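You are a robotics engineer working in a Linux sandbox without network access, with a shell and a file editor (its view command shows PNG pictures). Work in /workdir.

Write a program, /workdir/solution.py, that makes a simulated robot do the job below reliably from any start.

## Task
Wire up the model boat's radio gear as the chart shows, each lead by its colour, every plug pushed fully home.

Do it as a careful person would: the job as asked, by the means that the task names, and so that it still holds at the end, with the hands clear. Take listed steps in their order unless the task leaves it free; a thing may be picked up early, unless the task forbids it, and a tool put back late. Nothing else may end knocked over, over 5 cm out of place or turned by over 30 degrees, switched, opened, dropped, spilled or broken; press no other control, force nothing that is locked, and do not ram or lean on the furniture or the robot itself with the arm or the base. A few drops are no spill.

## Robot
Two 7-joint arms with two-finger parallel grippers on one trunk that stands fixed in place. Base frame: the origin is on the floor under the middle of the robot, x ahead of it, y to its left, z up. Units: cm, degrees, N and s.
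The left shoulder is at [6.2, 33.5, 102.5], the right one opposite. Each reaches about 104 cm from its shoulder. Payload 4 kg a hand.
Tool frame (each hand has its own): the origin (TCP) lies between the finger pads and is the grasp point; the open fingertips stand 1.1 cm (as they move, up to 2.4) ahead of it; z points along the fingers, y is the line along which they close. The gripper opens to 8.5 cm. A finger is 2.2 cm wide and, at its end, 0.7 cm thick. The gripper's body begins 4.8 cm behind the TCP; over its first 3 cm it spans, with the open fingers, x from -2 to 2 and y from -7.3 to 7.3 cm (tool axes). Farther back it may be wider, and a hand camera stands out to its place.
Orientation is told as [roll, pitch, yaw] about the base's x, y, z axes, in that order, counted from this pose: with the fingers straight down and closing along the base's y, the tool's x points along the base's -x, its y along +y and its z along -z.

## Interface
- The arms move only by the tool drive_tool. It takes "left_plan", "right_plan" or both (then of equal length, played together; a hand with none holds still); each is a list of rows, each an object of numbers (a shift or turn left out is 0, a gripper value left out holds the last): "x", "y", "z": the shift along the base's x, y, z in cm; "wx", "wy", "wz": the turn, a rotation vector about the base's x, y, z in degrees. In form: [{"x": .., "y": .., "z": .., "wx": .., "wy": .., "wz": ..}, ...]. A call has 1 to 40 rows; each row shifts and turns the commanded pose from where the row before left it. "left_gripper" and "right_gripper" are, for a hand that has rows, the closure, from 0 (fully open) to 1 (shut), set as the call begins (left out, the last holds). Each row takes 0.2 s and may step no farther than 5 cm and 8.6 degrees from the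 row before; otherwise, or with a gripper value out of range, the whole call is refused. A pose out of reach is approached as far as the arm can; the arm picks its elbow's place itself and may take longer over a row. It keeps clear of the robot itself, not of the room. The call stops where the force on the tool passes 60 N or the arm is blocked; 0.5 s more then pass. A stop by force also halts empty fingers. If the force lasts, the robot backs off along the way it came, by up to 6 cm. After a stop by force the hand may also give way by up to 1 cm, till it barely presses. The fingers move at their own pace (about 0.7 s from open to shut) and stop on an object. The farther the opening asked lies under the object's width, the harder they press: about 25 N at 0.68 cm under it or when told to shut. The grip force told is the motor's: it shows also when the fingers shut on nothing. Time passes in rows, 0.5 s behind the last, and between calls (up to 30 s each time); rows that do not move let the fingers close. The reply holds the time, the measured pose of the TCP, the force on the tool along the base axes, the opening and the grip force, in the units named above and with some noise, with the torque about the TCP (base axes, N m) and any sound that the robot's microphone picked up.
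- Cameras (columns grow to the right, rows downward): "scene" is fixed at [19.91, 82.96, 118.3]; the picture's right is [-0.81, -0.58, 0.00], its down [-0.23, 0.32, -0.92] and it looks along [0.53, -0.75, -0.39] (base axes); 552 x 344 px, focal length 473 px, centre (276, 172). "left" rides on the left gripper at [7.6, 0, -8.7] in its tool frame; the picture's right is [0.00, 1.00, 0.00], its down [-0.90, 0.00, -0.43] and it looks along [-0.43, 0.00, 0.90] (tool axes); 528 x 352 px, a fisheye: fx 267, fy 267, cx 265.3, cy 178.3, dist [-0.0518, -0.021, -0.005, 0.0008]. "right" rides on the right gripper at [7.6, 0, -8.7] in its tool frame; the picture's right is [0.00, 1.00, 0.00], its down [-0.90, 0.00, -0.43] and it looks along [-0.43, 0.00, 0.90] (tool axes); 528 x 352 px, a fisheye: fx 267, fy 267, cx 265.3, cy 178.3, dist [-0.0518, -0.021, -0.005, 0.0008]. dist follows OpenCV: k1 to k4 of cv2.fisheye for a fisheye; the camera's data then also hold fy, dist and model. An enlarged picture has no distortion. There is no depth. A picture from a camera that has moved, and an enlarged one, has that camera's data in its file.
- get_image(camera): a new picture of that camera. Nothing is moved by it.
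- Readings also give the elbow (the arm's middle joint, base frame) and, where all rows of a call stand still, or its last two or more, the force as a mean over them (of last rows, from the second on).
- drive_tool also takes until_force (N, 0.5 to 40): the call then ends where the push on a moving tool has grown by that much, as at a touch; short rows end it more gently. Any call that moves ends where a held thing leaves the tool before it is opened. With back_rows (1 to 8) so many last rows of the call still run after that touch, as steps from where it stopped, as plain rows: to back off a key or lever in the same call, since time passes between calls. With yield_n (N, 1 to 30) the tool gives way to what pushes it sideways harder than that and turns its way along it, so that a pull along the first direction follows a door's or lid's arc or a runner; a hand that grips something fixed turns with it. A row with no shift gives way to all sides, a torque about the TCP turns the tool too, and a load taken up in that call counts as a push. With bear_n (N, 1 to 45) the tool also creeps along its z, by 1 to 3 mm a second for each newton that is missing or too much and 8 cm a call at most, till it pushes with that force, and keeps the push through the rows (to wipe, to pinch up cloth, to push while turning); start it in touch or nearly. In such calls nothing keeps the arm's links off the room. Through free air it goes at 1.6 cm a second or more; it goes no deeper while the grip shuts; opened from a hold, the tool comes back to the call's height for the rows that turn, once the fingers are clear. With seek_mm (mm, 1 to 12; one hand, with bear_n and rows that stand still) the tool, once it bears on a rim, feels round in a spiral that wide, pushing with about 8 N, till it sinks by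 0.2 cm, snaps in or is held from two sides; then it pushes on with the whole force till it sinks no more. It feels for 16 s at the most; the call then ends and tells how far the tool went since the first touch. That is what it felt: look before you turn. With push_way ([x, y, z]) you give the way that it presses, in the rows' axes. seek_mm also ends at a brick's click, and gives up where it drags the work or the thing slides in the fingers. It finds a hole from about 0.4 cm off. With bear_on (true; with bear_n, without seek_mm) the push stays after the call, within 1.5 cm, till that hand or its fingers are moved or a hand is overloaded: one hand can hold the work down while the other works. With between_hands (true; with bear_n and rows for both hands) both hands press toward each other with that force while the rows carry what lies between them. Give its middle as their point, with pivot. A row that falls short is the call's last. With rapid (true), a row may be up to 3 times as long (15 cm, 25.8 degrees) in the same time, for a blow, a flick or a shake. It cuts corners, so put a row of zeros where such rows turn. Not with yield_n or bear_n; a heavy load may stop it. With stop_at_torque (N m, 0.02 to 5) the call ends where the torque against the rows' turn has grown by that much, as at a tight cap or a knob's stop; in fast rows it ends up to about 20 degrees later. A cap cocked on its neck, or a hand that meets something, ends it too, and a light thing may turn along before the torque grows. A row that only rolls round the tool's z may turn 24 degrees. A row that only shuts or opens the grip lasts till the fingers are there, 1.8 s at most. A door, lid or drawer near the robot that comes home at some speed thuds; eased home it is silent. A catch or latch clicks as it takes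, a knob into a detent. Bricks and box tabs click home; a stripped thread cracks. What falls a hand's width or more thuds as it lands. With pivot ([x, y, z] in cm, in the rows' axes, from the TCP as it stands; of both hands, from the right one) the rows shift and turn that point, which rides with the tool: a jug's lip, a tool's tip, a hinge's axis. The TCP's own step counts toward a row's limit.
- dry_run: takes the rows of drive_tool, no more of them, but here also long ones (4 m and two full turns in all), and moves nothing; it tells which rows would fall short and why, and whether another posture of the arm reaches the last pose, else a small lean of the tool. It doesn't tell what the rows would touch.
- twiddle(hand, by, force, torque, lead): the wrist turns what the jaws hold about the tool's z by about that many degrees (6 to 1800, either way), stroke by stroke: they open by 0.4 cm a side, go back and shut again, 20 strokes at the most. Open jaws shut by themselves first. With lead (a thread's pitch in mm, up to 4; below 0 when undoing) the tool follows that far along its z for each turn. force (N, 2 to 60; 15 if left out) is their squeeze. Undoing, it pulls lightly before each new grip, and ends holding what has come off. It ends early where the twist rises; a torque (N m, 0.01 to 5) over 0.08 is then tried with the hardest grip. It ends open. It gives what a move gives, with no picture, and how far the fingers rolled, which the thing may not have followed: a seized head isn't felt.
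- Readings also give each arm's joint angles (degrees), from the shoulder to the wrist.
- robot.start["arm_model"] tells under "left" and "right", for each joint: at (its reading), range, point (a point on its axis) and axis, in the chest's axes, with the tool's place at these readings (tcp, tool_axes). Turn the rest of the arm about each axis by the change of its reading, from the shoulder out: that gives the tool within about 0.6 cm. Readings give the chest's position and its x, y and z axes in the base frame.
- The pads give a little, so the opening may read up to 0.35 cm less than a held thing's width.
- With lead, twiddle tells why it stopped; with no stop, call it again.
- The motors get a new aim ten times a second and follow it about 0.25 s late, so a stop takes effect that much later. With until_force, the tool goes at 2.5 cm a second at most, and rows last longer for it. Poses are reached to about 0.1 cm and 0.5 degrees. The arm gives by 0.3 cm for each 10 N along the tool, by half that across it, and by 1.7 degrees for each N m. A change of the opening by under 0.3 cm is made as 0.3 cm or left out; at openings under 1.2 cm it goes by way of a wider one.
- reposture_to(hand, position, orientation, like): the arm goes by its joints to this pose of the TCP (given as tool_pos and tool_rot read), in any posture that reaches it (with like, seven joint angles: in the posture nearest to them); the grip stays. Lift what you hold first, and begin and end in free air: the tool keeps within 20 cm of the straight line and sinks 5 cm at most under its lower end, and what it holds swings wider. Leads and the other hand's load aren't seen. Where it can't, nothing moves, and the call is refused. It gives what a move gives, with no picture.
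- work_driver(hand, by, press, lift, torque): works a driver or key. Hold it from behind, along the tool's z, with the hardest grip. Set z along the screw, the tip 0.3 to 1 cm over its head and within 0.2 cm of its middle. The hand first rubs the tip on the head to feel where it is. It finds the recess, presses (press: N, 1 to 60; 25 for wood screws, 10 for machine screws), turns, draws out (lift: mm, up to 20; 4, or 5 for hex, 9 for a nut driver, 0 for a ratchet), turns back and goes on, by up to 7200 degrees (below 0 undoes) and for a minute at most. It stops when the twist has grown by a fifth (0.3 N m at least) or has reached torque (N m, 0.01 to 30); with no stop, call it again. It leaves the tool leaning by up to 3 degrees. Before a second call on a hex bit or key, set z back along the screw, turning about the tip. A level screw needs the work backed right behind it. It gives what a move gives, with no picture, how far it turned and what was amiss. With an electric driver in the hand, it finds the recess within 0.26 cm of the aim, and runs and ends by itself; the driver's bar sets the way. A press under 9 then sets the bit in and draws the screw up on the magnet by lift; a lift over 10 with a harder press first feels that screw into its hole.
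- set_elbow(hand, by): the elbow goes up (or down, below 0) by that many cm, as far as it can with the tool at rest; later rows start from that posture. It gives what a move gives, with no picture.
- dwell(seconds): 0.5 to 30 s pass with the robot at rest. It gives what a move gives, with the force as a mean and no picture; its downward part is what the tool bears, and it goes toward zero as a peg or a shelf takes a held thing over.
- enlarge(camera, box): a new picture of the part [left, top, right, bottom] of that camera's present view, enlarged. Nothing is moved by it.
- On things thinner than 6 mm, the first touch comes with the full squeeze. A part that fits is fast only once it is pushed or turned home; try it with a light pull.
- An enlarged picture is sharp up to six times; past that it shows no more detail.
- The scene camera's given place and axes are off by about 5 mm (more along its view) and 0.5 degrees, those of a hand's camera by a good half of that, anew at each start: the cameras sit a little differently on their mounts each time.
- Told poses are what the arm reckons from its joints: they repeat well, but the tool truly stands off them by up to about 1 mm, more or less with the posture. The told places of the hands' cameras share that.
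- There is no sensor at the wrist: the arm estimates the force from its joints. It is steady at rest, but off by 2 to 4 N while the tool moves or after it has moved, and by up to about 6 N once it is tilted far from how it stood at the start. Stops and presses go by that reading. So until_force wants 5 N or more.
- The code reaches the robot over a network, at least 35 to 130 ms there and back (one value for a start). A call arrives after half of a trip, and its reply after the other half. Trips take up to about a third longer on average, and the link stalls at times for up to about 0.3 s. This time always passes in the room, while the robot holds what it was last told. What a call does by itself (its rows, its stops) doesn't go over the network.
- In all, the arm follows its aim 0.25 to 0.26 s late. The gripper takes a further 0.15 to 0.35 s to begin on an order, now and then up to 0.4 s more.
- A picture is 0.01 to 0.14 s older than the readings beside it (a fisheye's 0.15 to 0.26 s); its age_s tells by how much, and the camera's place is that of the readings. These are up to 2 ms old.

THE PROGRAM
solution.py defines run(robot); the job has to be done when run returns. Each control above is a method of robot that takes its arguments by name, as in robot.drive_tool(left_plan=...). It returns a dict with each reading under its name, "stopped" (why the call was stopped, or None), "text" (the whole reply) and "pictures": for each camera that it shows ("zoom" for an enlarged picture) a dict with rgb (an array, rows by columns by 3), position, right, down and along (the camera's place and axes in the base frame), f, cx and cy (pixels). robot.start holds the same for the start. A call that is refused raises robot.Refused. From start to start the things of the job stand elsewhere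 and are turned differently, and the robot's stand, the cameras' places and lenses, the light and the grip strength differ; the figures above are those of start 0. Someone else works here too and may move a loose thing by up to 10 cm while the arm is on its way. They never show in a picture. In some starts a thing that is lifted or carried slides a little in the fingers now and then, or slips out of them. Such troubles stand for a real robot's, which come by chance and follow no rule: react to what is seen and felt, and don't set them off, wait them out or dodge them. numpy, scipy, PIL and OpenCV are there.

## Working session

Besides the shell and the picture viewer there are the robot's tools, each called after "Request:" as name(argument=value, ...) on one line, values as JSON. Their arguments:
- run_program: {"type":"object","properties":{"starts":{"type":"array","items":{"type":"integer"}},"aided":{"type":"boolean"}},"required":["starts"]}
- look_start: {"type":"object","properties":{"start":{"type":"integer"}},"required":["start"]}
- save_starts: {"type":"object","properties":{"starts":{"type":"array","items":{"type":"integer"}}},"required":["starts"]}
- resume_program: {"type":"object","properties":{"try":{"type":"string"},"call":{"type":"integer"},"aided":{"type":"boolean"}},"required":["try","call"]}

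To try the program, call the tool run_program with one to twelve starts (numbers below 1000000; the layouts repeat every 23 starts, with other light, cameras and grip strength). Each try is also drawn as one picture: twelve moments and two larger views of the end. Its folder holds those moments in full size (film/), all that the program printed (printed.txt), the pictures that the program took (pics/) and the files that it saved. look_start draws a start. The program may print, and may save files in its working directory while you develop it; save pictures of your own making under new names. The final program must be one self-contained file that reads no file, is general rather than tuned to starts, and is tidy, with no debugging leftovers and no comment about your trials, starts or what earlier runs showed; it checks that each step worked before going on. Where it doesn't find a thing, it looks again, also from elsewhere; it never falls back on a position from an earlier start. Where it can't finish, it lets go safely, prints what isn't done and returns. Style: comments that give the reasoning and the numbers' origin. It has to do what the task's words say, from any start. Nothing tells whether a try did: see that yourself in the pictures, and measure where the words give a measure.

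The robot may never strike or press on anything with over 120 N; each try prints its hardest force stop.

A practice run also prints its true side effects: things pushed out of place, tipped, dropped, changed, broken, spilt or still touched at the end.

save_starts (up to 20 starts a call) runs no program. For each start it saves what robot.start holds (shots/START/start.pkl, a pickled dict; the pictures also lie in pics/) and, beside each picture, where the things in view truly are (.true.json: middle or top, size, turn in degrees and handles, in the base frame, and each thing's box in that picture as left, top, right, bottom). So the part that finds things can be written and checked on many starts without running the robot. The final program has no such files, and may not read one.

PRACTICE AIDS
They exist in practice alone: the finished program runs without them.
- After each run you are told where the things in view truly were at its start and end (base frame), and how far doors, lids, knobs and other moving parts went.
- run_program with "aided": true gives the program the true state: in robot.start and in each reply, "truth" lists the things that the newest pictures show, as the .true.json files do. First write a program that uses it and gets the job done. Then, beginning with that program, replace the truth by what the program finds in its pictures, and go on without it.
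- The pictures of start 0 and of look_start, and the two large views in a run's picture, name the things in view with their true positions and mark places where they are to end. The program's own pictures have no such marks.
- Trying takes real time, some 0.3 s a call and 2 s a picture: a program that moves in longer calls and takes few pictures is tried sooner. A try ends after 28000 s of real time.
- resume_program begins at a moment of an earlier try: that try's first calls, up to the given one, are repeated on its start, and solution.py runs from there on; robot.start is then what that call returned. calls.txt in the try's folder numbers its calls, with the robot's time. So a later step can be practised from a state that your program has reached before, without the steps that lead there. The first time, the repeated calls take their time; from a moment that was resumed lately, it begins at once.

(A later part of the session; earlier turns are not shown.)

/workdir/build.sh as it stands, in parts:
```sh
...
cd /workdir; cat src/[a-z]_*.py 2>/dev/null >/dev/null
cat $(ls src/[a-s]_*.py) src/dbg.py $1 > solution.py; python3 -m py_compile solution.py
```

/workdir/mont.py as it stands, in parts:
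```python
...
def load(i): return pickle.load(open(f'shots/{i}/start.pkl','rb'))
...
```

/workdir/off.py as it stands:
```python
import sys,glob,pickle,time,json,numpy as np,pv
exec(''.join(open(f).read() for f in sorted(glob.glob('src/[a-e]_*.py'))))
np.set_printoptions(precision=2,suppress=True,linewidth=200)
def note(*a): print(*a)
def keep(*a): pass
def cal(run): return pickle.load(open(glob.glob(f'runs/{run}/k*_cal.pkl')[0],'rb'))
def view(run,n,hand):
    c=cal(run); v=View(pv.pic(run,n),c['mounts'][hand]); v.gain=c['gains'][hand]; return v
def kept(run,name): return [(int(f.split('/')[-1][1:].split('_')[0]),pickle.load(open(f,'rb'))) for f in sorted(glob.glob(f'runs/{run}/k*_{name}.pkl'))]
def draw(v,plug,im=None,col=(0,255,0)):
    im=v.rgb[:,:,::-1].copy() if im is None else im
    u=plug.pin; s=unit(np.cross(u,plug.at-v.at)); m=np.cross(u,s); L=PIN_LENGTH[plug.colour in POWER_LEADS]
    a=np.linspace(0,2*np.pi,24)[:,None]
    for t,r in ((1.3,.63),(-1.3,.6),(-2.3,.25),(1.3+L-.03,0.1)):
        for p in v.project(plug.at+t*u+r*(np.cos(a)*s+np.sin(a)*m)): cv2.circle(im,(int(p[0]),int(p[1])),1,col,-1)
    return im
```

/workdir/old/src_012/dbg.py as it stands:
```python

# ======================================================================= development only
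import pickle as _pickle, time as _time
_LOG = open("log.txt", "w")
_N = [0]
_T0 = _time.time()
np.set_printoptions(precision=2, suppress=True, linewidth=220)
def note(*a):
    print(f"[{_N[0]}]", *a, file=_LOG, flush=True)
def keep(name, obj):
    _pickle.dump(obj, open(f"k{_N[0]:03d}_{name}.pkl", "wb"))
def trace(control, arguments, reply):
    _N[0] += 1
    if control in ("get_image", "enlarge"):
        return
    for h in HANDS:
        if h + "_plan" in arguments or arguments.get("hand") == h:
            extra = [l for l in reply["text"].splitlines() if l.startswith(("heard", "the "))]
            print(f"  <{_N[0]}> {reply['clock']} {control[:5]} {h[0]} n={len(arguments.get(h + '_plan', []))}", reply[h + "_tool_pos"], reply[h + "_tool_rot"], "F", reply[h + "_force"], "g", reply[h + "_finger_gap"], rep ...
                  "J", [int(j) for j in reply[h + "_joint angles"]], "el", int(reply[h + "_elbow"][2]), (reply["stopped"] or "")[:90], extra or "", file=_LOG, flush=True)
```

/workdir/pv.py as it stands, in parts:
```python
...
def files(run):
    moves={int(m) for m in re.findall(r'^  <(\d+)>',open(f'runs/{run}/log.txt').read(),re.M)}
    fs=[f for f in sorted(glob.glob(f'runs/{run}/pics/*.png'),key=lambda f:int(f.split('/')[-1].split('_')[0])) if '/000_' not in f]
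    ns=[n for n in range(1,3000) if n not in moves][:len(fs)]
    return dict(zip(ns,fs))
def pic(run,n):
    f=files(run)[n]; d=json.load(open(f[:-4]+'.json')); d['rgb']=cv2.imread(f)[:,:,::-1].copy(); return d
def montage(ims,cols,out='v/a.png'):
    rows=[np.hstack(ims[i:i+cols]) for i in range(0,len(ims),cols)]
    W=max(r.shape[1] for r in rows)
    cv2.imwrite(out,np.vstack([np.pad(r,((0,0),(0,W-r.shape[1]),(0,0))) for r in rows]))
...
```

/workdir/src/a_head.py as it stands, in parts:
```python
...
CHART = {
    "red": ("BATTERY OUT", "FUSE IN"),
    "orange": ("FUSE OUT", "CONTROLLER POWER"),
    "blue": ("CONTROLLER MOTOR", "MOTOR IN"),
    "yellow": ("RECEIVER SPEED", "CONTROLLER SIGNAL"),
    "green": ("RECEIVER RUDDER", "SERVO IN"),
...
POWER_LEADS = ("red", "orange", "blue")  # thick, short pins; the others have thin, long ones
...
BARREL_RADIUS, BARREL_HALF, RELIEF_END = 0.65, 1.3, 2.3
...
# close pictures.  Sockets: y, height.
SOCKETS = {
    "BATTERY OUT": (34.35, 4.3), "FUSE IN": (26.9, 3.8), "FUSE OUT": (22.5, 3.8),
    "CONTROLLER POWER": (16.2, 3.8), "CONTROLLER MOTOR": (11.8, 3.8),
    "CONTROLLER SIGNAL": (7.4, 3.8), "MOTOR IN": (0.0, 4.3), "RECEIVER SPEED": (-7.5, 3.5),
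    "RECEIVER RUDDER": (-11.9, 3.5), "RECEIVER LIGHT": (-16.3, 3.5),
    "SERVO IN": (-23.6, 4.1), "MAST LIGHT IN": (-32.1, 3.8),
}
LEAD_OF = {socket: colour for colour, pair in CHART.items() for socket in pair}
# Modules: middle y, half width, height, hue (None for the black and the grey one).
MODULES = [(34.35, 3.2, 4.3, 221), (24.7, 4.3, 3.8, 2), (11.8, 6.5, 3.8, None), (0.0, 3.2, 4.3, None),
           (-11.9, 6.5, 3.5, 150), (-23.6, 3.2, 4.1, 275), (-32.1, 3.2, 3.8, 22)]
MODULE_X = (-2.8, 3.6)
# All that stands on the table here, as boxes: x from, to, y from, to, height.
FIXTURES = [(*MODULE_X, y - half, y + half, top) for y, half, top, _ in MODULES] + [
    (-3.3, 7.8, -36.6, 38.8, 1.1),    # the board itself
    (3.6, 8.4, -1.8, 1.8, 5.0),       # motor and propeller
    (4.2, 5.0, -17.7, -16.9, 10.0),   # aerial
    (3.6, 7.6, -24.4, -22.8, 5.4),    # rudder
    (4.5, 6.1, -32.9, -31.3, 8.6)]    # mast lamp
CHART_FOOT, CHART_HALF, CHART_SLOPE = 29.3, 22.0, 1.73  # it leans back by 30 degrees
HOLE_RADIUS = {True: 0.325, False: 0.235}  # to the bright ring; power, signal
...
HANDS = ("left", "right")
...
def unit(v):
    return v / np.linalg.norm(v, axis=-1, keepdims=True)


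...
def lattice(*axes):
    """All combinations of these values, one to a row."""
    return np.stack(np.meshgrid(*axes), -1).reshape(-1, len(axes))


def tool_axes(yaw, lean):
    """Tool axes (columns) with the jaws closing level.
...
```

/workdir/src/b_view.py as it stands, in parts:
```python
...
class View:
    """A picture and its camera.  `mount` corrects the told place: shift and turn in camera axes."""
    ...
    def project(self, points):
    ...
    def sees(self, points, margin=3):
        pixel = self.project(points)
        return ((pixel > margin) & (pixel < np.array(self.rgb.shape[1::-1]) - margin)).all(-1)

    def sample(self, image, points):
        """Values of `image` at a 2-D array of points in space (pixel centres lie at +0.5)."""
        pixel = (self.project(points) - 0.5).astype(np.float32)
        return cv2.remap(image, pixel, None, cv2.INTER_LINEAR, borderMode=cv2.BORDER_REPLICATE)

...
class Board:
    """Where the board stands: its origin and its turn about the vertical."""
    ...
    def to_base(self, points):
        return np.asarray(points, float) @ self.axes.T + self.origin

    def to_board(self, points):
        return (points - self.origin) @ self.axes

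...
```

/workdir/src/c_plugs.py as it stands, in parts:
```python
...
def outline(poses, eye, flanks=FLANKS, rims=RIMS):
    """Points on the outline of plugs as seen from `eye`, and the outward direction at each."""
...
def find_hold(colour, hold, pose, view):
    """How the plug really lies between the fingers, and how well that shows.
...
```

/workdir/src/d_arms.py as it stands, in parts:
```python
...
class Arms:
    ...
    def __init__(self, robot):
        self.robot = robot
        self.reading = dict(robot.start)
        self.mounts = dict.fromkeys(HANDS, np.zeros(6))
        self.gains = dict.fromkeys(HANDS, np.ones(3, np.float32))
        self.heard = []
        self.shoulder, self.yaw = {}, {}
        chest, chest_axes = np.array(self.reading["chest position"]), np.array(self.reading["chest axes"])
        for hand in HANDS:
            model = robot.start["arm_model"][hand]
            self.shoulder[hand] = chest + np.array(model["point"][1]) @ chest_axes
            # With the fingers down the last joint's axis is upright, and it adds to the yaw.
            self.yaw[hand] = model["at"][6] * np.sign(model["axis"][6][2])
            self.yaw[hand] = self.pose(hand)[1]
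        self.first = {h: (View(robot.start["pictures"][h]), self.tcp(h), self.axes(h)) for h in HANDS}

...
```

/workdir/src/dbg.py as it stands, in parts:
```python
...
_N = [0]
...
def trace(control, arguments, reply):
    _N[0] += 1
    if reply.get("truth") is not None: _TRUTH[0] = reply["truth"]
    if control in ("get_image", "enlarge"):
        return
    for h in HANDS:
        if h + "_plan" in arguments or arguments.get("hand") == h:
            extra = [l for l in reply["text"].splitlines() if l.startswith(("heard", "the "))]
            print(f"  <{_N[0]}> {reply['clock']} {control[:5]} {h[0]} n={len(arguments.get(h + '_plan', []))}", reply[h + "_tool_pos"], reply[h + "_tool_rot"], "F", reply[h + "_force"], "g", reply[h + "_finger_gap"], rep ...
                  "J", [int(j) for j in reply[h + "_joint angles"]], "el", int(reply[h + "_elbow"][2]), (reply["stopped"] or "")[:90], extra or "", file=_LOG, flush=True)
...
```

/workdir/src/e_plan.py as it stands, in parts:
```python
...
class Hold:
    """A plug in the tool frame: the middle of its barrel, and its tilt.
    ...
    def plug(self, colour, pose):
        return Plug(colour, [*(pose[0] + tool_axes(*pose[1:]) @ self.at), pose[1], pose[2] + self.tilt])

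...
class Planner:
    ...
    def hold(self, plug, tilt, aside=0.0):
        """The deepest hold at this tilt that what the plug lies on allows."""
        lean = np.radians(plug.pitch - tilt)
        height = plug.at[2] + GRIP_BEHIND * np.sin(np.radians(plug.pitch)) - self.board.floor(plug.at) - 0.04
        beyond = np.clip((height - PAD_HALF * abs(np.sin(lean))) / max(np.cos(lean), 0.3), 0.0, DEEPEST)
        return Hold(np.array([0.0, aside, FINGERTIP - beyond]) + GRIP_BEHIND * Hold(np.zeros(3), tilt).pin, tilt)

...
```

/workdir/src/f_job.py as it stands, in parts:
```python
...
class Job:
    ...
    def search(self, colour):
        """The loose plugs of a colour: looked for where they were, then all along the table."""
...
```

View /workdir/runs/013_start3/film.png

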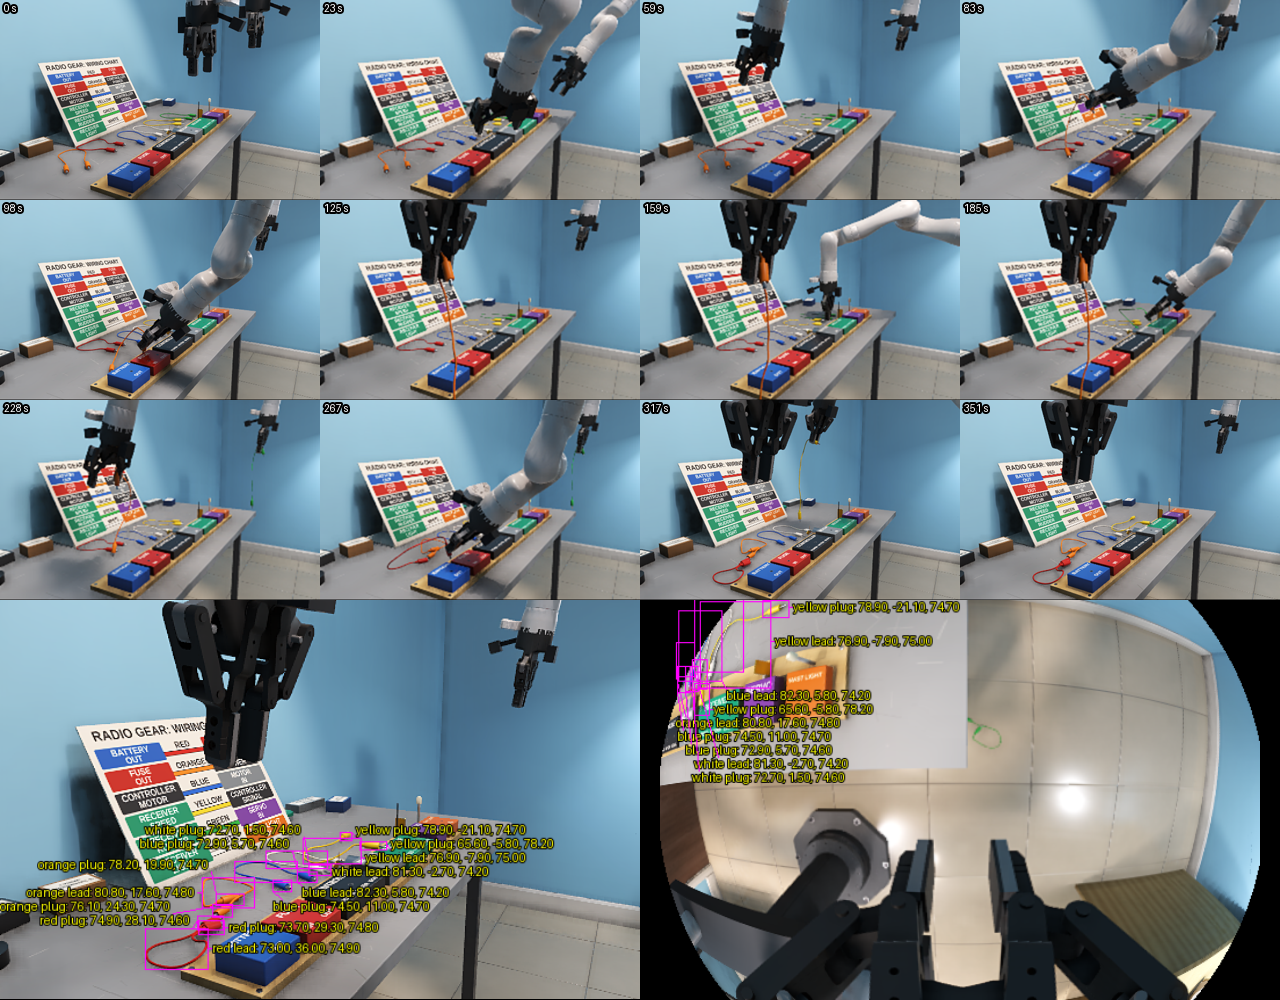

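```bash
cd /workdir; f(){ echo "== $1"; grep -E "^  <($2)>" runs/$1/log.txt | sed -E 's/ g [0-9.]+ [0-9.]+ J/ J/' | cut -c1-190; }; f 013_start0 '6[1-8]|11[5-9]|12[0-4]|15[6-9]|160'; f 013_start3 '6[5-9]|7[2-9]|8[0-4]|12[0-4]|21[3-9]'; python3 pv.py 4 300 013_start0 63 69 117 123 013_start3 64 70 73 75 83 119 125 218
```

```text
== 013_start0
  <61> 88.4 drive l n=6 [65.77, 33.75, 86.22] [0.1, 47.0, -179.9] F [1.2, -1.8, 1.2] J [-13, 38, -17, 120, -17, -25, 23] el 135  
  <62> 91.8 drive l n=9 [65.82, 33.72, 80.15] [0.1, 47.0, -179.8] F [-0.2, -0.8, 2.9] J [-14, 47, -17, 120, -13, -35, 21] el 130  
  <64> 94.1 drive l n=7 [65.59, 33.77, 80.3] [0.1, 47.9, -179.8] F [7.9, -2.8, 0.7] J [-14, 47, -18, 121, -12, -37, 21] el 130  
  <65> 96.1 drive l n=7 [65.38, 33.79, 80.48] [-0.2, 47.5, 179.7] F [14.5, -2.6, -0.5] J [-14, 47, -17, 122, -12, -36, 21] el 131  
  <66> 98.2 drive l n=7 [65.03, 33.76, 80.71] [-0.3, 47.8, 179.8] F [17.9, -2.6, -0.3] J [-14, 46, -17, 122, -12, -37, 21] el 131  
  <67> 100.1 drive l n=6 [64.27, 33.77, 80.98] [0.1, 46.4, -179.8] F [14.5, 0.0, 3.5] J [-14, 45, -17, 123, -13, -35, 21] el 132  
  <68> 101.3 drive l n=3 [64.35, 33.64, 80.92] [0.4, 45.5, 179.9] F [4.4, -0.8, -1.5] J [-14, 45, -17, 122, -13, -32, 21] el 132  
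  <115> 183.2 drive r n=6 [65.65, 0.87, 86.48] [0.0, 47.1, -160.1] F [1.1, 0.7, -0.5] J [44, 43, 15, 103, -12, -11, -4] el 133  
  <116> 186.8 drive r n=8 [65.73, 0.82, 81.18] [-0.2, 47.4, -160.3] F [-2.8, -0.3, 8.7] J [42, 49, 12, 103, -11, -18, -5] el 129  
  <118> 189.5 drive r n=9 [65.73, 0.84, 81.13] [0.0, 47.8, -159.9] F [3.3, 0.5, 13.3] J [42, 49, 12, 104, -11, -19, -5] el 129  
  <119> 191.7 drive r n=8 [65.36, 0.84, 81.14] [0.0, 48.1, -160.2] F [7.8, 0.0, 15.8] J [43, 49, 13, 104, -12, -20, -5] el 129  
  <120> 193.8 drive r n=7 [64.79, 0.81, 81.1] [0.1, 46.6, -159.9] F [8.6, 1.1, 16.0] J [43, 48, 13, 104, -12, -18, -5] el 129  
  <121> 195.2 drive r n=4 [64.41, 0.73, 81.1] [-0.1, 47.1, -159.8] F [7.1, 1.5, 16.0] J [43, 48, 12, 105, -11, -19, -5] el 130  
  <122> 196.4 drive r n=3 [64.6, 0.79, 80.9] [0.0, 45.7, -160.1] F [1.0, 2.0, 10.0] J [43, 48, 12, 104, -11, -16, -5] el 130  
  <124> 198.3 drive r n=5 [65.51, 0.5, 85.37] [0.5, 46.3, -159.6] F [-0.5, 0.7, -1.3] J [43, 44, 14, 103, -11, -11, -4] el 132  
  <156> 253.5 drive l n=7 [65.63, 37.74, 80.34] [0.0, 47.8, 179.9] F [10.2, -0.4, 2.2] J [-15, 46, -10, 121, 1, -34, 9] el 131  
  <157> 255.5 drive l n=7 [65.33, 37.76, 80.56] [-0.1, 47.9, 179.9] F [15.2, -0.1, -1.1] J [-15, 46, -10, 122, 1, -35, 9] el 131  
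  <158> 257.4 drive l n=6 [65.01, 37.75, 80.8] [0.2, 47.6, -179.6] F [18.5, -0.1, 0.6] J [-15, 45, -10, 122, 1, -34, 9] el 131  
  <159> 259.0 drive l n=5 [64.36, 37.75, 81.05] [-0.2, 46.3, 179.9] F [13.1, 0.0, 4.7] J [-15, 44, -10, 122, 0, -32, 9] el 132  
  <160> 260.3 drive l n=3 [64.41, 37.76, 81.0] [0.4, 45.7, -179.7] F [3.7, 0.6, 2.1] J [-15, 44, -10, 122, 1, -31, 9] el 132  
== 013_start3
  <65> 90.9 drive l n=8 [65.52, 23.92, 80.27] [0.0, 47.9, 180.0] F [9.3, 3.1, -2.7] J [21, 46, 10, 120, -9, -33, -7] el 131  
  <66> 93.1 drive l n=8 [65.31, 23.89, 80.44] [-0.3, 48.0, -179.7] F [16.5, 4.6, -3.6] J [22, 46, 11, 121, -10, -33, -7] el 131  
  <67> 95.2 drive l n=8 [64.87, 23.86, 80.75] [0.0, 47.6, -179.9] F [22.6, 4.2, -1.9] J [22, 45, 11, 121, -9, -32, -7] el 132  
  <68> 97.0 drive l n=6 [63.95, 23.58, 80.85] [0.1, 46.4, 179.7] F [15.7, 2.6, -1.1] J [22, 44, 10, 122, -9, -31, -7] el 132  
  <69> 98.1 drive l n=3 [64.0, 23.46, 81.04] [0.5, 45.3, -180.0] F [5.1, 0.9, 0.4] J [21, 43, 10, 121, -8, -28, -7] el 133  
  <72> 100.9 drive l n=10 [63.89, 23.4, 88.37] [-0.4, 68.1, -175.8] F [-0.2, 1.5, -0.9] J [34, 47, 16, 132, -22, -61, -10] el 130  
  <74> 103.2 drive l n=8 [59.08, 23.3, 82.21] [0.2, 70.2, -175.6] F [0.4, 1.5, -0.6] J [36, 62, 12, 137, -27, -81, -20] el 121  
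  <76> 104.6 drive l n=4 [59.01, 23.19, 81.69] [0.2, 70.2, -175.7] F [-0.2, 1.2, -1.9] J [36, 63, 12, 137, -27, -81, -20] el 121  
  <77> 106.8 drive l n=9 [59.14, 23.27, 80.65] [0.7, 71.0, -175.6] F [0.1, 1.8, 0.0] J [35, 66, 12, 136, -27, -84, -22] el 119 stopped in row 8 (left hand): the force on the tool changed by 
  <78> 107.6 drive l n=1 [59.14, 23.26, 80.65] [0.7, 71.0, -175.6] F [0.1, 1.9, -0.2] J [35, 66, 12, 136, -27, -84, -21] el 119  
  <79> 110.6 drive l n=22 [59.09, 23.26, 80.62] [1.0, 71.4, -175.3] F [-1.0, 2.0, 1.2] J [36, 66, 12, 136, -27, -85, -22] el 118 stopped in row 12 (left hand): the force on the tool changed 
  <80> 114.0 drive l n=22 [59.08, 23.27, 80.55] [0.8, 72.9, -175.4] F [-2.5, 1.2, 2.0] J [36, 68, 12, 136, -29, -87, -23] el 117 stopped in row 14 (left hand): the force on the tool changed 
  <81> 115.5 drive l n=1 [59.07, 23.27, 80.54] [0.7, 72.9, -175.5] F [0.2, 1.6, -2.1] J [36, 68, 12, 136, -29, -87, -23] el 117  
  <82> 117.3 drive l n=6 [55.63, 22.97, 81.18] [0.7, 72.9, -175.4] F [0.7, 2.0, -1.7] J [39, 69, 10, 141, -33, -92, -26] el 117  
  <84> 121.4 drive l n=15 [61.44, 21.78, 96.0] [0.0, 11.8, 167.7] F [0.6, 1.9, -1.1] J [6, 30, -7, 82, 4, 55, -2] el 138  
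  <120> 182.5 drive r n=8 [65.75, -9.35, 80.67] [-0.4, 47.9, -170.3] F [12.9, 3.0, 1.3] J [38, 48, 15, 112, -12, -25, -9] el 130  
  <121> 184.6 drive r n=8 [65.35, -9.39, 80.99] [0.7, 47.5, -169.9] F [17.7, 1.4, 0.9] J [39, 47, 16, 112, -13, -24, -9] el 130  
  <122> 186.6 drive r n=7 [64.81, -9.52, 81.24] [-0.1, 47.3, -170.4] F [17.8, -0.6, 3.6] J [39, 46, 15, 113, -12, -24, -9] el 131  
  <123> 187.9 drive r n=4 [64.15, -9.23, 80.94] [-0.3, 46.1, -169.8] F [11.5, 0.9, 3.0] J [38, 46, 15, 114, -12, -23, -9] el 131  
  <124> 189.1 drive r n=3 [64.22, -9.0, 81.17] [-0.1, 45.6, -169.6] F [0.7, 1.5, 1.0] J [39, 46, 15, 113, -12, -21, -9] el 131  
  <213> 332.4 drive r n=9 [65.8, -5.91, 80.96] [0.0, 48.2, -160.0] F [3.3, 1.0, 18.5] J [32, 47, 8, 110, -2, -26, -7] el 130  
  <214> 334.7 drive r n=9 [65.4, -5.89, 80.95] [-0.1, 47.8, -160.3] F [10.7, 1.2, 20.8] J [32, 47, 8, 111, -2, -25, -7] el 130  
  <215> 336.7 drive r n=7 [64.81, -5.93, 80.93] [0.2, 47.6, -159.8] F [11.9, 3.8, 20.9] J [33, 47, 8, 112, -2, -26, -7] el 131  
  <216> 338.2 drive r n=5 [64.41, -6.05, 80.92] [-0.3, 46.4, -160.3] F [11.1, 4.2, 19.7] J [32, 46, 8, 112, -2, -24, -7] el 131  
  <217> 339.4 drive r n=3 [64.46, -6.02, 80.86] [-0.4, 45.8, -159.7] F [1.7, 4.4, 15.4] J [31, 46, 7, 111, -1, -23, -7] el 131  
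  <219> 341.1 drive r n=5 [65.57, -6.32, 84.91] [0.2, 45.9, -160.2] F [0.2, 3.2, 0.9] J [32, 41, 8, 109, -1, -16, -6] el 133  
```

View /workdir/v/a.png

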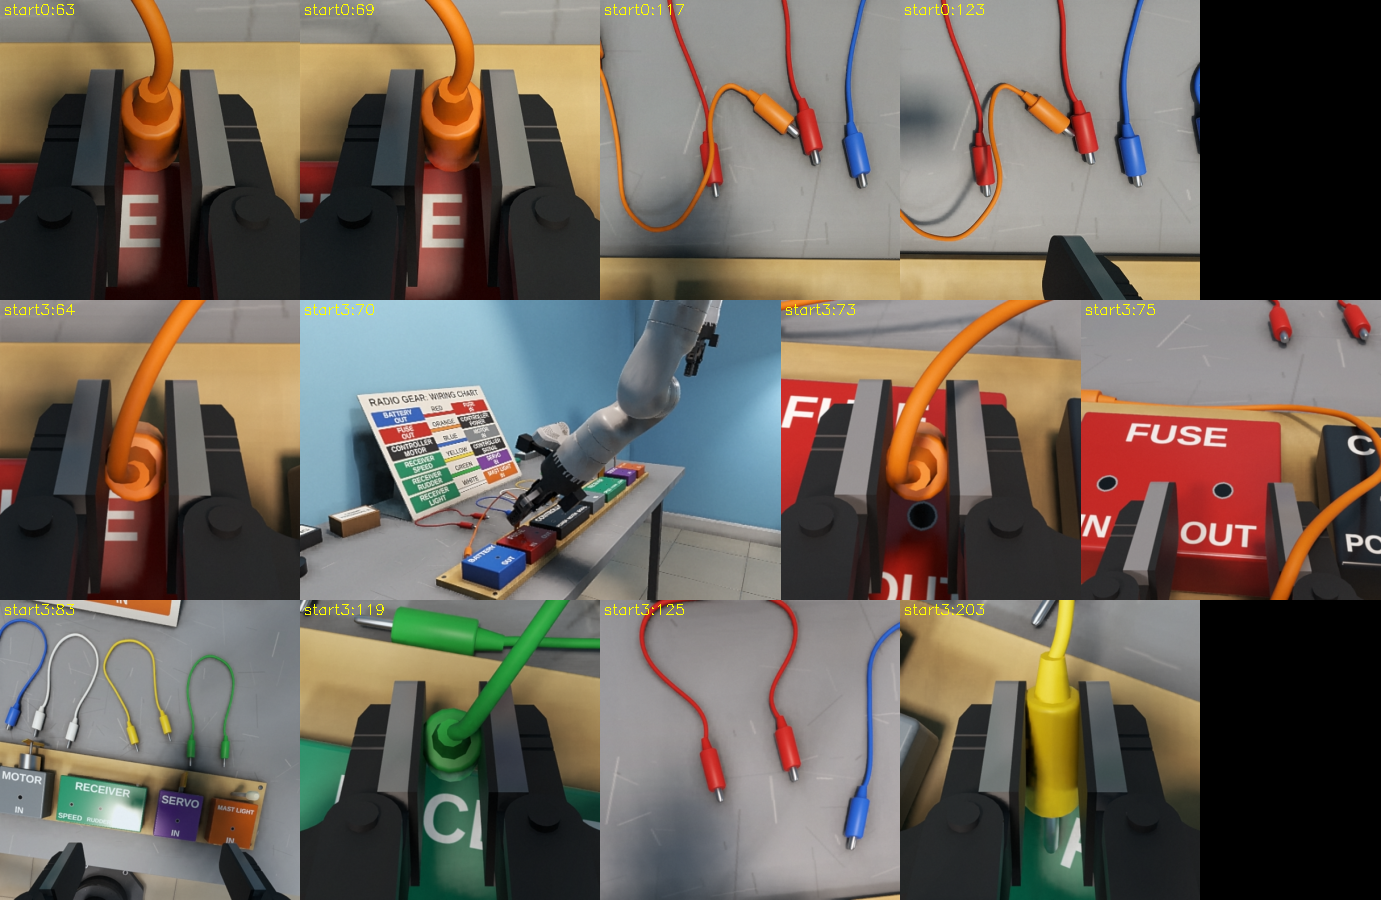

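```bash
cd /workdir; python3 - <<'E'
s=open('pv.py').read()
s=s.replace('''    fs=[f''','''    txt=open(f'runs/{run}/log.txt').read()
    moves|={int(m)-1 for m in re.findall(r'^\\[(\\d+)\\] hang',txt,re.M)} if run.startswith('013') else set()
    fs=[f''')
open('pv.py','w').write(s)
s=open('src/dbg.py').read()
s=s.replace('''    for h in HANDS:
        if h + "_plan"''','''    if control == "dwell": print(f"  <{_N[0]}> dwell", file=_LOG)
    for h in HANDS:
        if h + "_plan"''')
open('src/dbg.py','w').write(s)
E
cat > v/rect.py <<'E'
import sys; sys.path.insert(0,'.')
from off import *
run='013_start3'; c=cal(run); b=Board(c['board']); F=pv.files(run)
ims=[]
cands=[]
for n in F:
    if n>45 and not (84<n<100): continue
    d=pv.pic(run,n)
    if 'scene' in F[n] or d['position'][1]>60: continue
    cands.append((n,d))
rows=[]
for y,half,top,_ in MODULES:
    mid=b.to_base([1,y,top])
    best=[]
    for n,d in cands:
        hand='left' if d['position'][1]>3 else 'right'
        v=View(d,c['mounts'][hand])
        if v.sees(np.array([b.to_base([x,y+s*2,top]) for x in(-4,8.5) for s in(-1,1)])).all():
            best.append((np.linalg.norm(v.at-mid)/v.focal[0]*(1+2*abs(b.to_board(v.at)[0]-4)/20),n,v))
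    best.sort(key=lambda t:t[0]); row=[]
    for _,n,v in best[:2]:
        xs=np.arange(9,-5,-0.04); ys=np.arange(y+2,y-2,-0.04)
        g=b.to_base(np.stack(np.broadcast_arrays(xs[:,None],ys[None,:],top-0.1),-1))
        im=v.sample(v.rgb,g)[:,:,::-1].copy()
        for x in range(-4,9): cv2.line(im,(0,int((9-x)/0.04)),(12,int((9-x)/0.04)),(255,255,0),1); cv2.putText(im,str(x),(14,int((9-x)/0.04)+4),0,0.35,(255,255,0),1)
        cv2.putText(im,f'{b.to_board(v.at)[0]:.0f}',(60,12),0,0.4,(0,0,255),1)
        row.append(im[:,:100])
    rows+=row
cv2.imwrite('v/a.png',np.hstack(rows))
E
python3 v/rect.py
```

```text
(no output)
```

View /workdir/v/a.png

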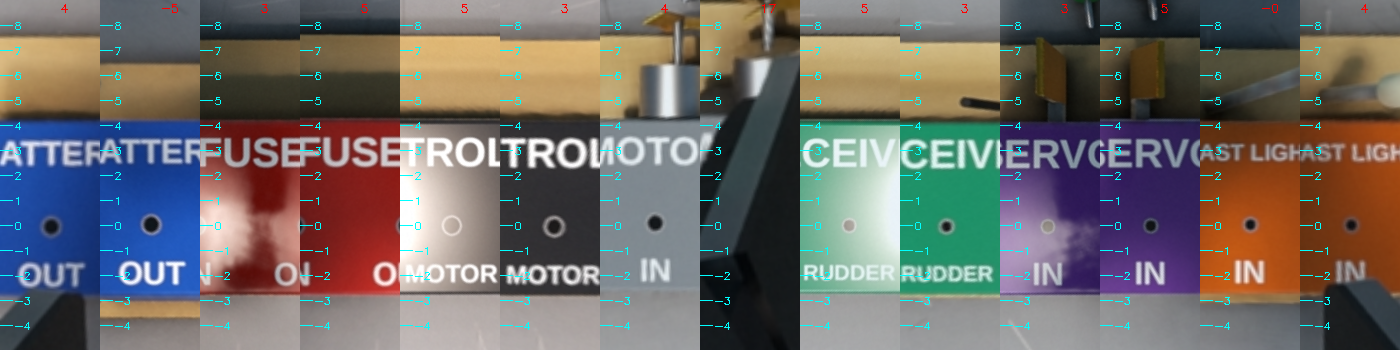

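```bash
cd /workdir; python3 - <<'E'
import re
s=open('src/a_head.py').read()
a=s.index('SOCKETS = {'); b=s.index('CHART_FOOT,')
s=s[:a]+'''SOCKETS = {
    "BATTERY OUT": (34.35, 4.3), "FUSE IN": (26.9, 3.8), "FUSE OUT": (22.5, 3.8),
    "CONTROLLER POWER": (16.2, 3.8), "CONTROLLER MOTOR": (11.8, 3.8),
    "CONTROLLER SIGNAL": (7.4, 3.8), "MOTOR IN": (0.0, 4.3), "RECEIVER SPEED": (-7.5, 3.5),
    "RECEIVER RUDDER": (-11.9, 3.5), "RECEIVER LIGHT": (-16.3, 3.5),
    "SERVO IN": (-23.6, 4.1), "MAST LIGHT IN": (-32.1, 3.8),
}
LEAD_OF = {socket: colour for colour, pair in CHART.items() for socket in pair}
# Modules: middle y, half width, height, hue (None for the black and the grey one).
MODULES = [(34.35, 3.2, 4.3, 221), (24.7, 4.3, 3.8, 2), (11.8, 6.5, 3.8, None), (0.0, 3.2, 4.3, None),
           (-11.9, 6.5, 3.5, 150), (-23.6, 3.2, 4.1, 275), (-32.1, 3.2, 3.8, 22)]
MODULE_X = (-2.8, 4.2)
# All that stands on the table here, as boxes: x from, to, y from, to, height.
FIXTURES = [(*MODULE_X, y - half, y + half, top) for y, half, top, _ in MODULES] + [
    (-3.3, 7.8, -36.6, 38.8, 1.1),    # the board itself
    (3.6, 8.4, -1.8, 1.8, 5.0),       # motor and propeller
    (4.2, 5.0, -17.7, -16.9, 10.0),   # aerial
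    (3.6, 7.6, -24.4, -22.8, 5.4),    # rudder
    (4.5, 6.1, -32.9, -31.3, 8.6)]    # mast lamp
'''+s[b:]
open('src/a_head.py','w').write(s)
E
cat > v/box.py <<'E'
import sys; sys.path.insert(0,'.')
from off import *
run='013_start3'; c=cal(run); b=Board(c['board']); F=pv.files(run)
ims=[]
for target in ([6,0,3],[5,-17,5],[6,-23.6,4],[5,-33,4],[6,36,1]):
    t=b.to_base(target); cands=[]
    for n in F:
        if n>25 or 'scene' in F[n] or n<9: continue
        d=pv.pic(run,n); hand='left' if d['position'][1]>1 else 'right'
        v=View(d,c['mounts'][hand])
        if v.sees(t,60): cands.append((n,v))
    if not cands: continue
    dirs=np.array([unit(v.at-t) for n,v in cands]); i,j=np.unravel_index((dirs@dirs.T).argmin(),(len(dirs),)*2)
    for n,v in (cands[i],cands[j]):
        im=v.rgb[:,:,::-1].copy(); S=3
        p=v.project(t); r=v.focal[0]*7.5/np.linalg.norm(v.at-t)
        M=np.array([[140/r,0,140-140*p[0]/r],[0,140/r,140-140*p[1]/r]]); im=cv2.warpAffine(im,M,(280,280),flags=cv2.INTER_CUBIC)
        for x0,x1,y0,y1,top in FIXTURES:
            P=lambda q:tuple(((v.project(b.to_base(q))-0.5)@M[:,:2].T+M[:,2]).astype(int).tolist())
            cs=[(x0,y0),(x1,y0),(x1,y1),(x0,y1)]
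            for k in range(4):
                for f in np.arange(0,1,0.1):
                    q0=np.array(cs[k])*(1-f)+np.array(cs[k-1])*f; q1=np.array(cs[k])*(0.9-f)+np.array(cs[k-1])*(f+0.1)
                    if v.sees(b.to_base([*q0,top]),-100): cv2.line(im,P([*q0,top]),P([*q1,top]),(255,255,0),1)
                if v.sees(b.to_base([*cs[k],top])): cv2.line(im,P([*cs[k],top]),P([*cs[k],0 if top<2 else 1.1]),(255,0,255),1)
        ims.append(im)
pv.montage(ims[0::2]+ims[1::2],len(ims)//2)
E
python3 v/box.py
cat > v/hc.py <<'E'
import sys,re; sys.path.insert(0,'.')
from off import *
ims=[]
for run in ('013_start0','013_start3'):
    log=open(f'runs/{run}/log.txt').read()
    for n,k in kept(run,'hold'):
        m=re.search(rf'^\[{n}\]   hold.*TRUE \[(.*)\] (\S+)',log,re.M)
        if not m or abs(float(m[2]))>10: continue
        at=np.array(m[1].split(),float); tilt=float(m[2]); h=Hold(at,tilt)
        if k['colour'] not in POWER_LEADS: h=Hold(at-0.2*h.pin,tilt)
        v=view(run,n,k['hand'])
        s,sc=find_hold(k['colour'],Hold(h.at*[1,0,1],0),k['pose'],v)
        print(run,n,k['colour'],h.at,tilt,'est',s.at-h.at,round(s.tilt-tilt,1),round(sc,2))
        if len(ims)<6 and k['colour'] in POWER_LEADS:
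            h.at[1]=s.at[1]
            im=draw(v,h.plug(k['colour'],k['pose'])); ims.append(im[60:-60,150:-150])
pv.montage(ims,6,'v/b.png')
E
python3 v/hc.py
```

```text
013_start0 50 orange [-0.46 -0.04  1.81] -0.0 est [ 0.07  0.17 -0.07] -4.3 0.87
013_start0 63 orange [-0.47  0.02  1.77] -0.0 est [ 0.19  0.1  -0.06] -3.3 0.87
013_start0 104 green [-0.58 -0.01  1.79] 2.0 est [0.18 0.16 0.07] -0.4 0.82
013_start0 117 green [-0.56 -0.    1.81] -1.4 est [0.13 0.16 0.03] 1.9 0.84
013_start0 123 green [-0.51  0.04  1.73] -6.7 est [ 0.19  0.14 -0.02] 7.4 0.81
013_start0 142 red [-0.51 -0.03  1.84] 0.0 est [ 0.01  0.14 -0.06] -4.1 0.71
013_start0 155 red [-0.47 -0.04  1.79] -0.0 est [ 0.13  0.19 -0.05] -3.0 0.83
013_start3 51 orange [-0.4   0.02  1.75] 0.1 est [-0.01  0.04 -0.03] -3.8 0.87
013_start3 64 orange [-0.42 -0.08  1.78] -0.9 est [ 0.06  0.04 -0.07] -3.7 0.91
013_start3 106 green [-0.5  -0.01  1.76] 0.3 est [ 0.06 -0.06  0.02] 4.2 0.82
013_start3 119 green [-0.59  0.01  1.78] -0.3 est [ 0.16 -0.06 -0.02] 4.5 0.85
013_start3 152 red [-0.35  0.01  2.29] -4.2 est [-0.06 -0.06 -0.06] -6.3 0.82
013_start3 165 red [-0.43 -0.07  2.31] -4.1 est [ 0.06  0.04 -0.09] -6.6 0.86
013_start3 199 yellow [-0.46 -0.01  1.76] -0.4 est [ 0.12 -0.07  0.03] 0.6 0.87
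013_start3 212 yellow [-0.48 -0.05  1.79] -2.1 est [ 0.1  -0.01  0.01] -0.3 0.87
013_start3 218 yellow [-0.49 -0.07  1.69] -6.8 est [ 0.18 -0.01  0.  ] 0.5 0.84
```

View /workdir/v/a.png

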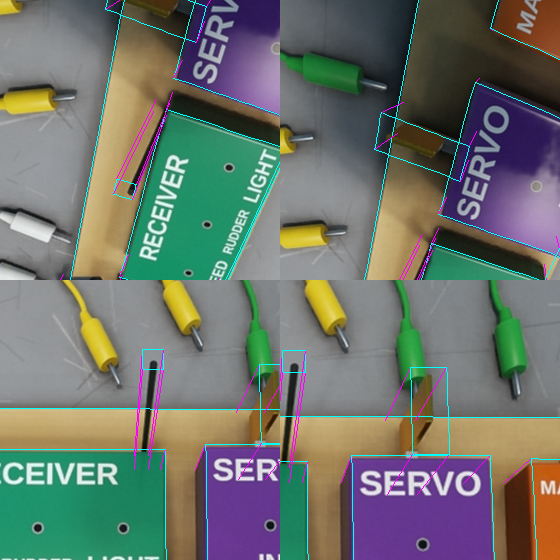

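View /workdir/v/b.png

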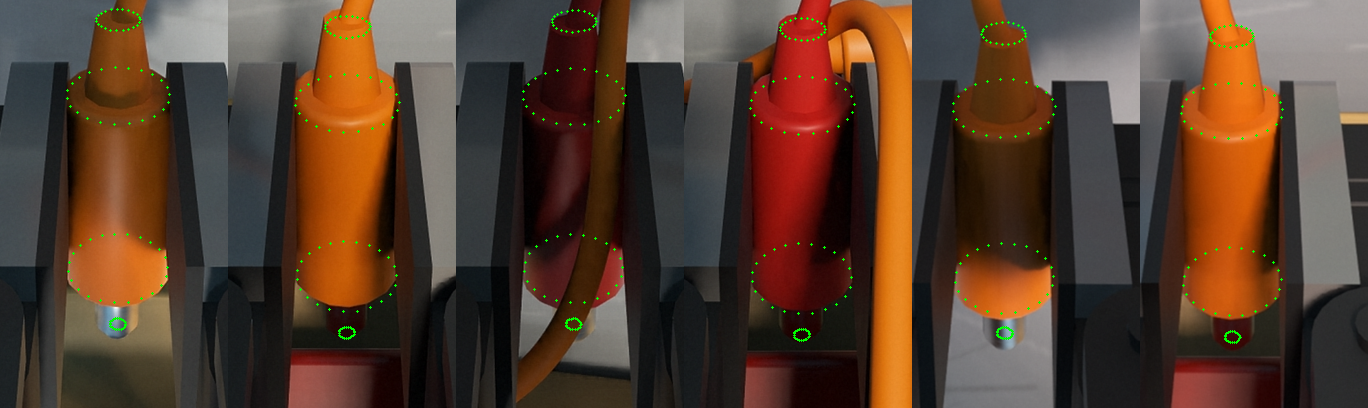

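```bash
cd /workdir; cat > v/hc2.py <<'E'
import sys,re; sys.path.insert(0,'.')
from off import *
ims=[]
for run,ns in (('013_start0',(50,63,104,117,123)),('013_start3',(51,64,106,119,199,212))):
    log=open(f'runs/{run}/log.txt').read()
    for n,k in kept(run,'hold'):
        if n not in ns: continue
        m=re.search(rf'^\[{n}\]   hold.*TRUE \[(.*)\] (\S+)',log,re.M)
        at=np.array(m[1].split(),float); tilt=float(m[2]); h=Hold(at,tilt)
        if k['colour'] not in POWER_LEADS: h=Hold(at-0.2*h.pin,tilt)
        v=view(run,n,k['hand'])
        s,sc=find_hold(k['colour'],Hold(h.at*[1,0,1],0),k['pose'],v); h.at[1]=s.at[1]
        p=h.plug(k['colour'],k['pose']); side=unit(np.cross(p.pin,p.at-v.at))
        g=p.at+np.arange(-3,3.6,0.01)[:,None,None]*p.pin+np.arange(-0.7,0.7,0.01)[None,:,None]*side[None,None]*0.9
        im=v.sample(v.rgb,g)[:,:,::-1].copy(); im=np.clip(im.astype(float)*1.5,0,255).astype(np.uint8)
        for t in np.arange(-3,3.6,0.5): cv2.line(im,(0,int((t+3)*100)),(10,int((t+3)*100)),(255,255,0),1); cv2.putText(im,f'{t:g}',(10,int((t+3)*100)+4),0,0.35,(255,255,0),1)
        print(n,'cot',abs(unit(p.at+2.3*p.pin-v.at)@p.pin)/np.linalg.norm(np.cross(unit(p.at+2.3*p.pin-v.at),p.pin)))
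        ims.append(im[:,10:130] if 0 else im[:,:125])
pv.montage(ims,11)
E
python3 v/hc2.py | head -2
```

```text
50 cot 0.9938419740374922
63 cot 1.0080469257984042
```

View /workdir/v/a.png

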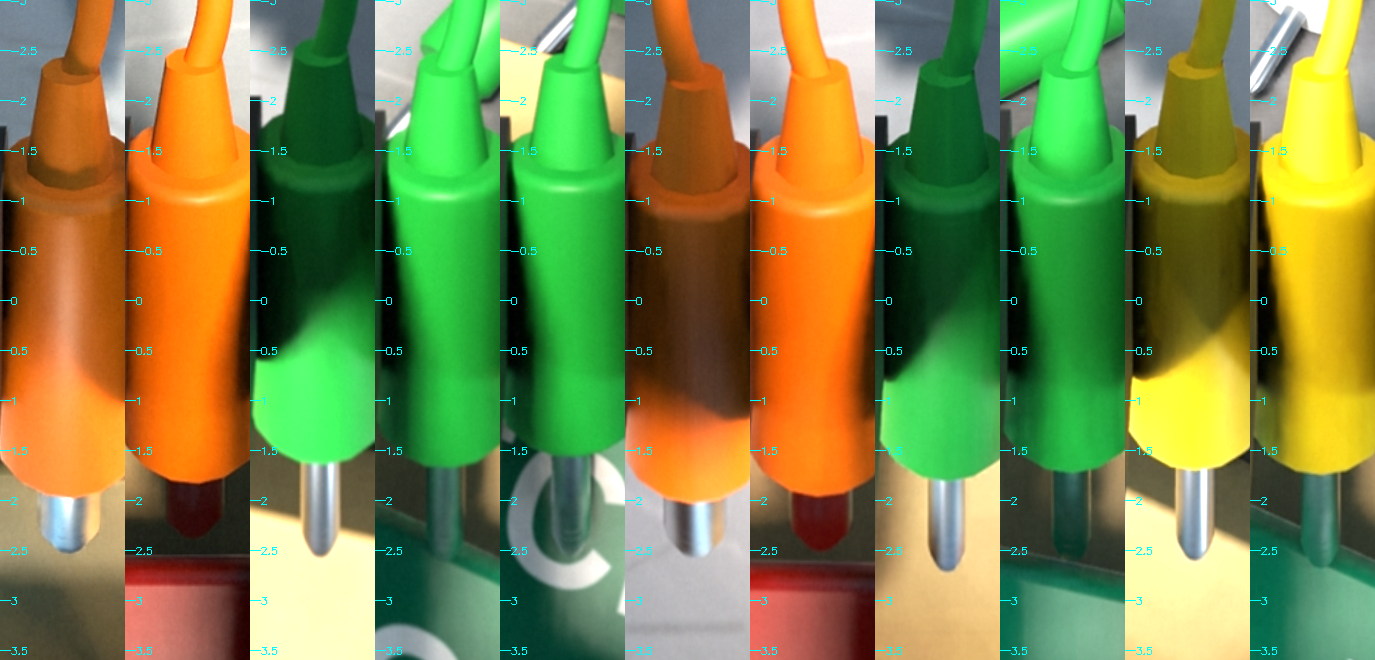

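```bash
cd /workdir; python3 - <<'E'
import json,glob,collections
c=collections.Counter()
for f in glob.glob('shots/*/pics/*true.json'):
    for t in json.load(open(f))['things']:
        if 'plug' in t['name']: c[(t['name'],tuple(t['size']))]+=1
print(c)
E
cat > v/hc3.py <<'E'
import sys,re; sys.path.insert(0,'.')
from off import *
import off
data=[]
for run in ('013_start0','013_start3'):
    log=open(f'runs/{run}/log.txt').read()
    for n,k in kept(run,'hold'):
        m=re.search(rf'^\[{n}\]   hold.*TRUE \[(.*)\] (\S+)',log,re.M)
        if not m or abs(float(m[2]))>10: continue
        data.append((run,n,k,float(m[2])))
# picks from the table in run 012 lie flat: their tilt is known from the pose
for run in ('012_start0','012_start2','012_start3'):
    L=open(f'runs/{run}/log.txt').read()
    for n,k in kept(run,'hold'):
        if re.search(rf'^\[{n-3}\]   touch -0\.[12]',L,re.M) and re.search(rf'^\[{n-5}\]   close (1|0\.9)',L,re.M) and k['colour']!='white': data.append((run,n,k,k['tilt']))
import pickle
out=[]
for run,n,k,tilt in data:
    v=view(run,n,k['hand']); h=Hold(k['at']*[1,0,1],tilt)
    out.append((run,n,k['colour'],h.at,tilt,k['pose'],v))
pickle.dump([(r,n,c,a,t,p,v.__dict__) for r,n,c,a,t,p,v in out],open('v/holds.pkl','wb'))
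print(len(out))
E
python3 v/hc3.py
```

```text
Counter({('red plug', (1.3, 1.3, 4.6)): 138, ('orange plug', (1.3, 1.3, 4.6)): 138, ('blue plug', (1.3, 1.3, 4.6)): 138, ('yellow plug', (1.3, 1.3, 5.0)): 138, ('green plug', (1.3, 1.3, 5.0)): 138})
42
```

```bash
cd /workdir; cat > v/hc4.py <<'E'
import sys,re; sys.path.insert(0,'.')
from off import *
D=[]
for r,n,c,a,t,p,d in pickle.load(open('v/holds.pkl','rb')):
    v=View.__new__(View); v.__dict__=d; v.maps["log"]=np.log(cv2.GaussianBlur(v.rgb.astype(np.float32),(0,0),1.2)+15.0); D.append((r,n,c,a,t,p,v))
def share(poses,v,flanks,rims,probes=(0.025,0.06)):
    points,normals=outline(poses,v.at,flanks,rims)
    steps=[v.sample(v.maps["log"],points-d*normals)-v.sample(v.maps["log"],points+d*normals) for d in probes]
    return np.tanh(np.linalg.norm(steps,axis=-1)/0.35).mean(0)
for power in (True,False):
    S=[d for d in D if (d[2] in POWER_LEADS)==power]
    P=[]
    for r,n,c,a,t,p,v in S:
        h=Hold(a,t); g=lattice(np.arange(-.5,.5,.02),np.arange(-.25,.25,.02))
        at=a+g[:,:1]*h.pin+g[:,1:]*[0,1,0]
        poses=np.c_[p[0]+at@tool_axes(*p[1:]).T,np.full(len(g),p[1]),np.full(len(g),p[2]+t)]
        s=share(poses,v,[(-2.15,.29),(-1.85,.33),(0,.64),(.8,.64)],[(BARREL_HALF,.63,(25,40,55,70,110,125,140,155))]).mean(1)
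        P.append(poses[s.argmax()])
    print('power',power,len(S),'(front rim fixed at 1.3)')
    def scan(name,mk,us,rs):
        T=np.array([[np.mean([share(q[None],d[6],*mk(u,r))[0][2:].mean() for q,d in zip(P,S)]) for r in rs] for u in us])
        i,j=np.unravel_index(T.argmax(),T.shape); print(' ',name,round(us[i],2),round(rs[j],2),T.max().round(2),'along profile',T[::2,j].round(2))
    dummy=[(0,.64)]
    scan('rear',lambda u,r:(dummy,[(u,r,(20,35,145,160))]),np.arange(-1.6,-0.9,.03),[.58,.61,.64])
    scan('relief end',lambda u,r:(dummy,[(u,r,(20,40,140,160))]),np.arange(-2.6,-1.9,.03),[.24,.27,.3,.33])
    scan('relief flank',lambda u,r:(dummy+[(u,r)],[(9,.1,())]),[-2.0],np.arange(.24,.44,.02))
    scan('pin flank',lambda u,r:(dummy+[(u,r)],[(9,.1,())]),[2.0 if power else 2.3],np.arange(.12,.36,.02))
    scan('tip',lambda u,r:(dummy,[(u,r,(60,80,100,120))]),np.arange(1.9,3.0,.03),[.04,.08,.12,.16,.2])
    scan('tip shoulder',lambda u,r:(dummy,[(u,r,(25,45,135,155))]),np.arange(1.8,2.8,.03),[.27,.29] if power else [.16,.18])
E
python3 v/hc4.py
```

```text
power True 24 (front rim fixed at 1.3)
  rear -1.33 0.64 0.91 along profile [0.44 0.48 0.61 0.77 0.88 0.89 0.78 0.7  0.67 0.68 0.66 0.68]
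  relief end -2.06 0.33 0.88 along profile [0.31 0.34 0.36 0.36 0.47 0.65 0.78 0.84 0.87 0.88 0.86 0.83]
  relief flank -2.0 0.3 0.91 along profile [0.91]
  pin flank 2.0 0.28 0.75 along profile [0.75]
  tip 2.26 0.2 0.8 along profile [0.61 0.61 0.47 0.35 0.46 0.71 0.8  0.57 0.36 0.33 0.3  0.31 0.3  0.29 0.28 0.25 0.21 0.16 0.11]
  tip shoulder 2.13 0.27 0.77 along profile [0.6  0.66 0.7  0.68 0.67 0.74 0.76 0.56 0.35 0.26 0.26 0.25 0.27 0.28 0.29 0.28 0.27]
power False 18 (front rim fixed at 1.3)
  rear -1.33 0.58 0.94 along profile [0.33 0.43 0.49 0.63 0.88 0.92 0.78 0.59 0.54 0.55 0.54 0.55]
  relief end -1.94 0.33 0.88 along profile [0.34 0.39 0.41 0.41 0.4  0.42 0.52 0.66 0.76 0.82 0.86 0.88]
  relief flank -2.0 0.28 0.86 along profile [0.86]
  pin flank 2.3 0.16 0.79 along profile [0.79]
  tip 2.8 0.04 0.73 along profile [0.6  0.4  0.39 0.42 0.4  0.37 0.33 0.3  0.28 0.3  0.31 0.31 0.37 0.51 0.65 0.73 0.52 0.24 0.15]
  tip shoulder 2.58 0.16 0.76 along profile [0.75 0.68 0.7  0.72 0.72 0.69 0.67 0.68 0.68 0.67 0.68 0.69 0.73 0.76 0.71 0.55 0.39]
```

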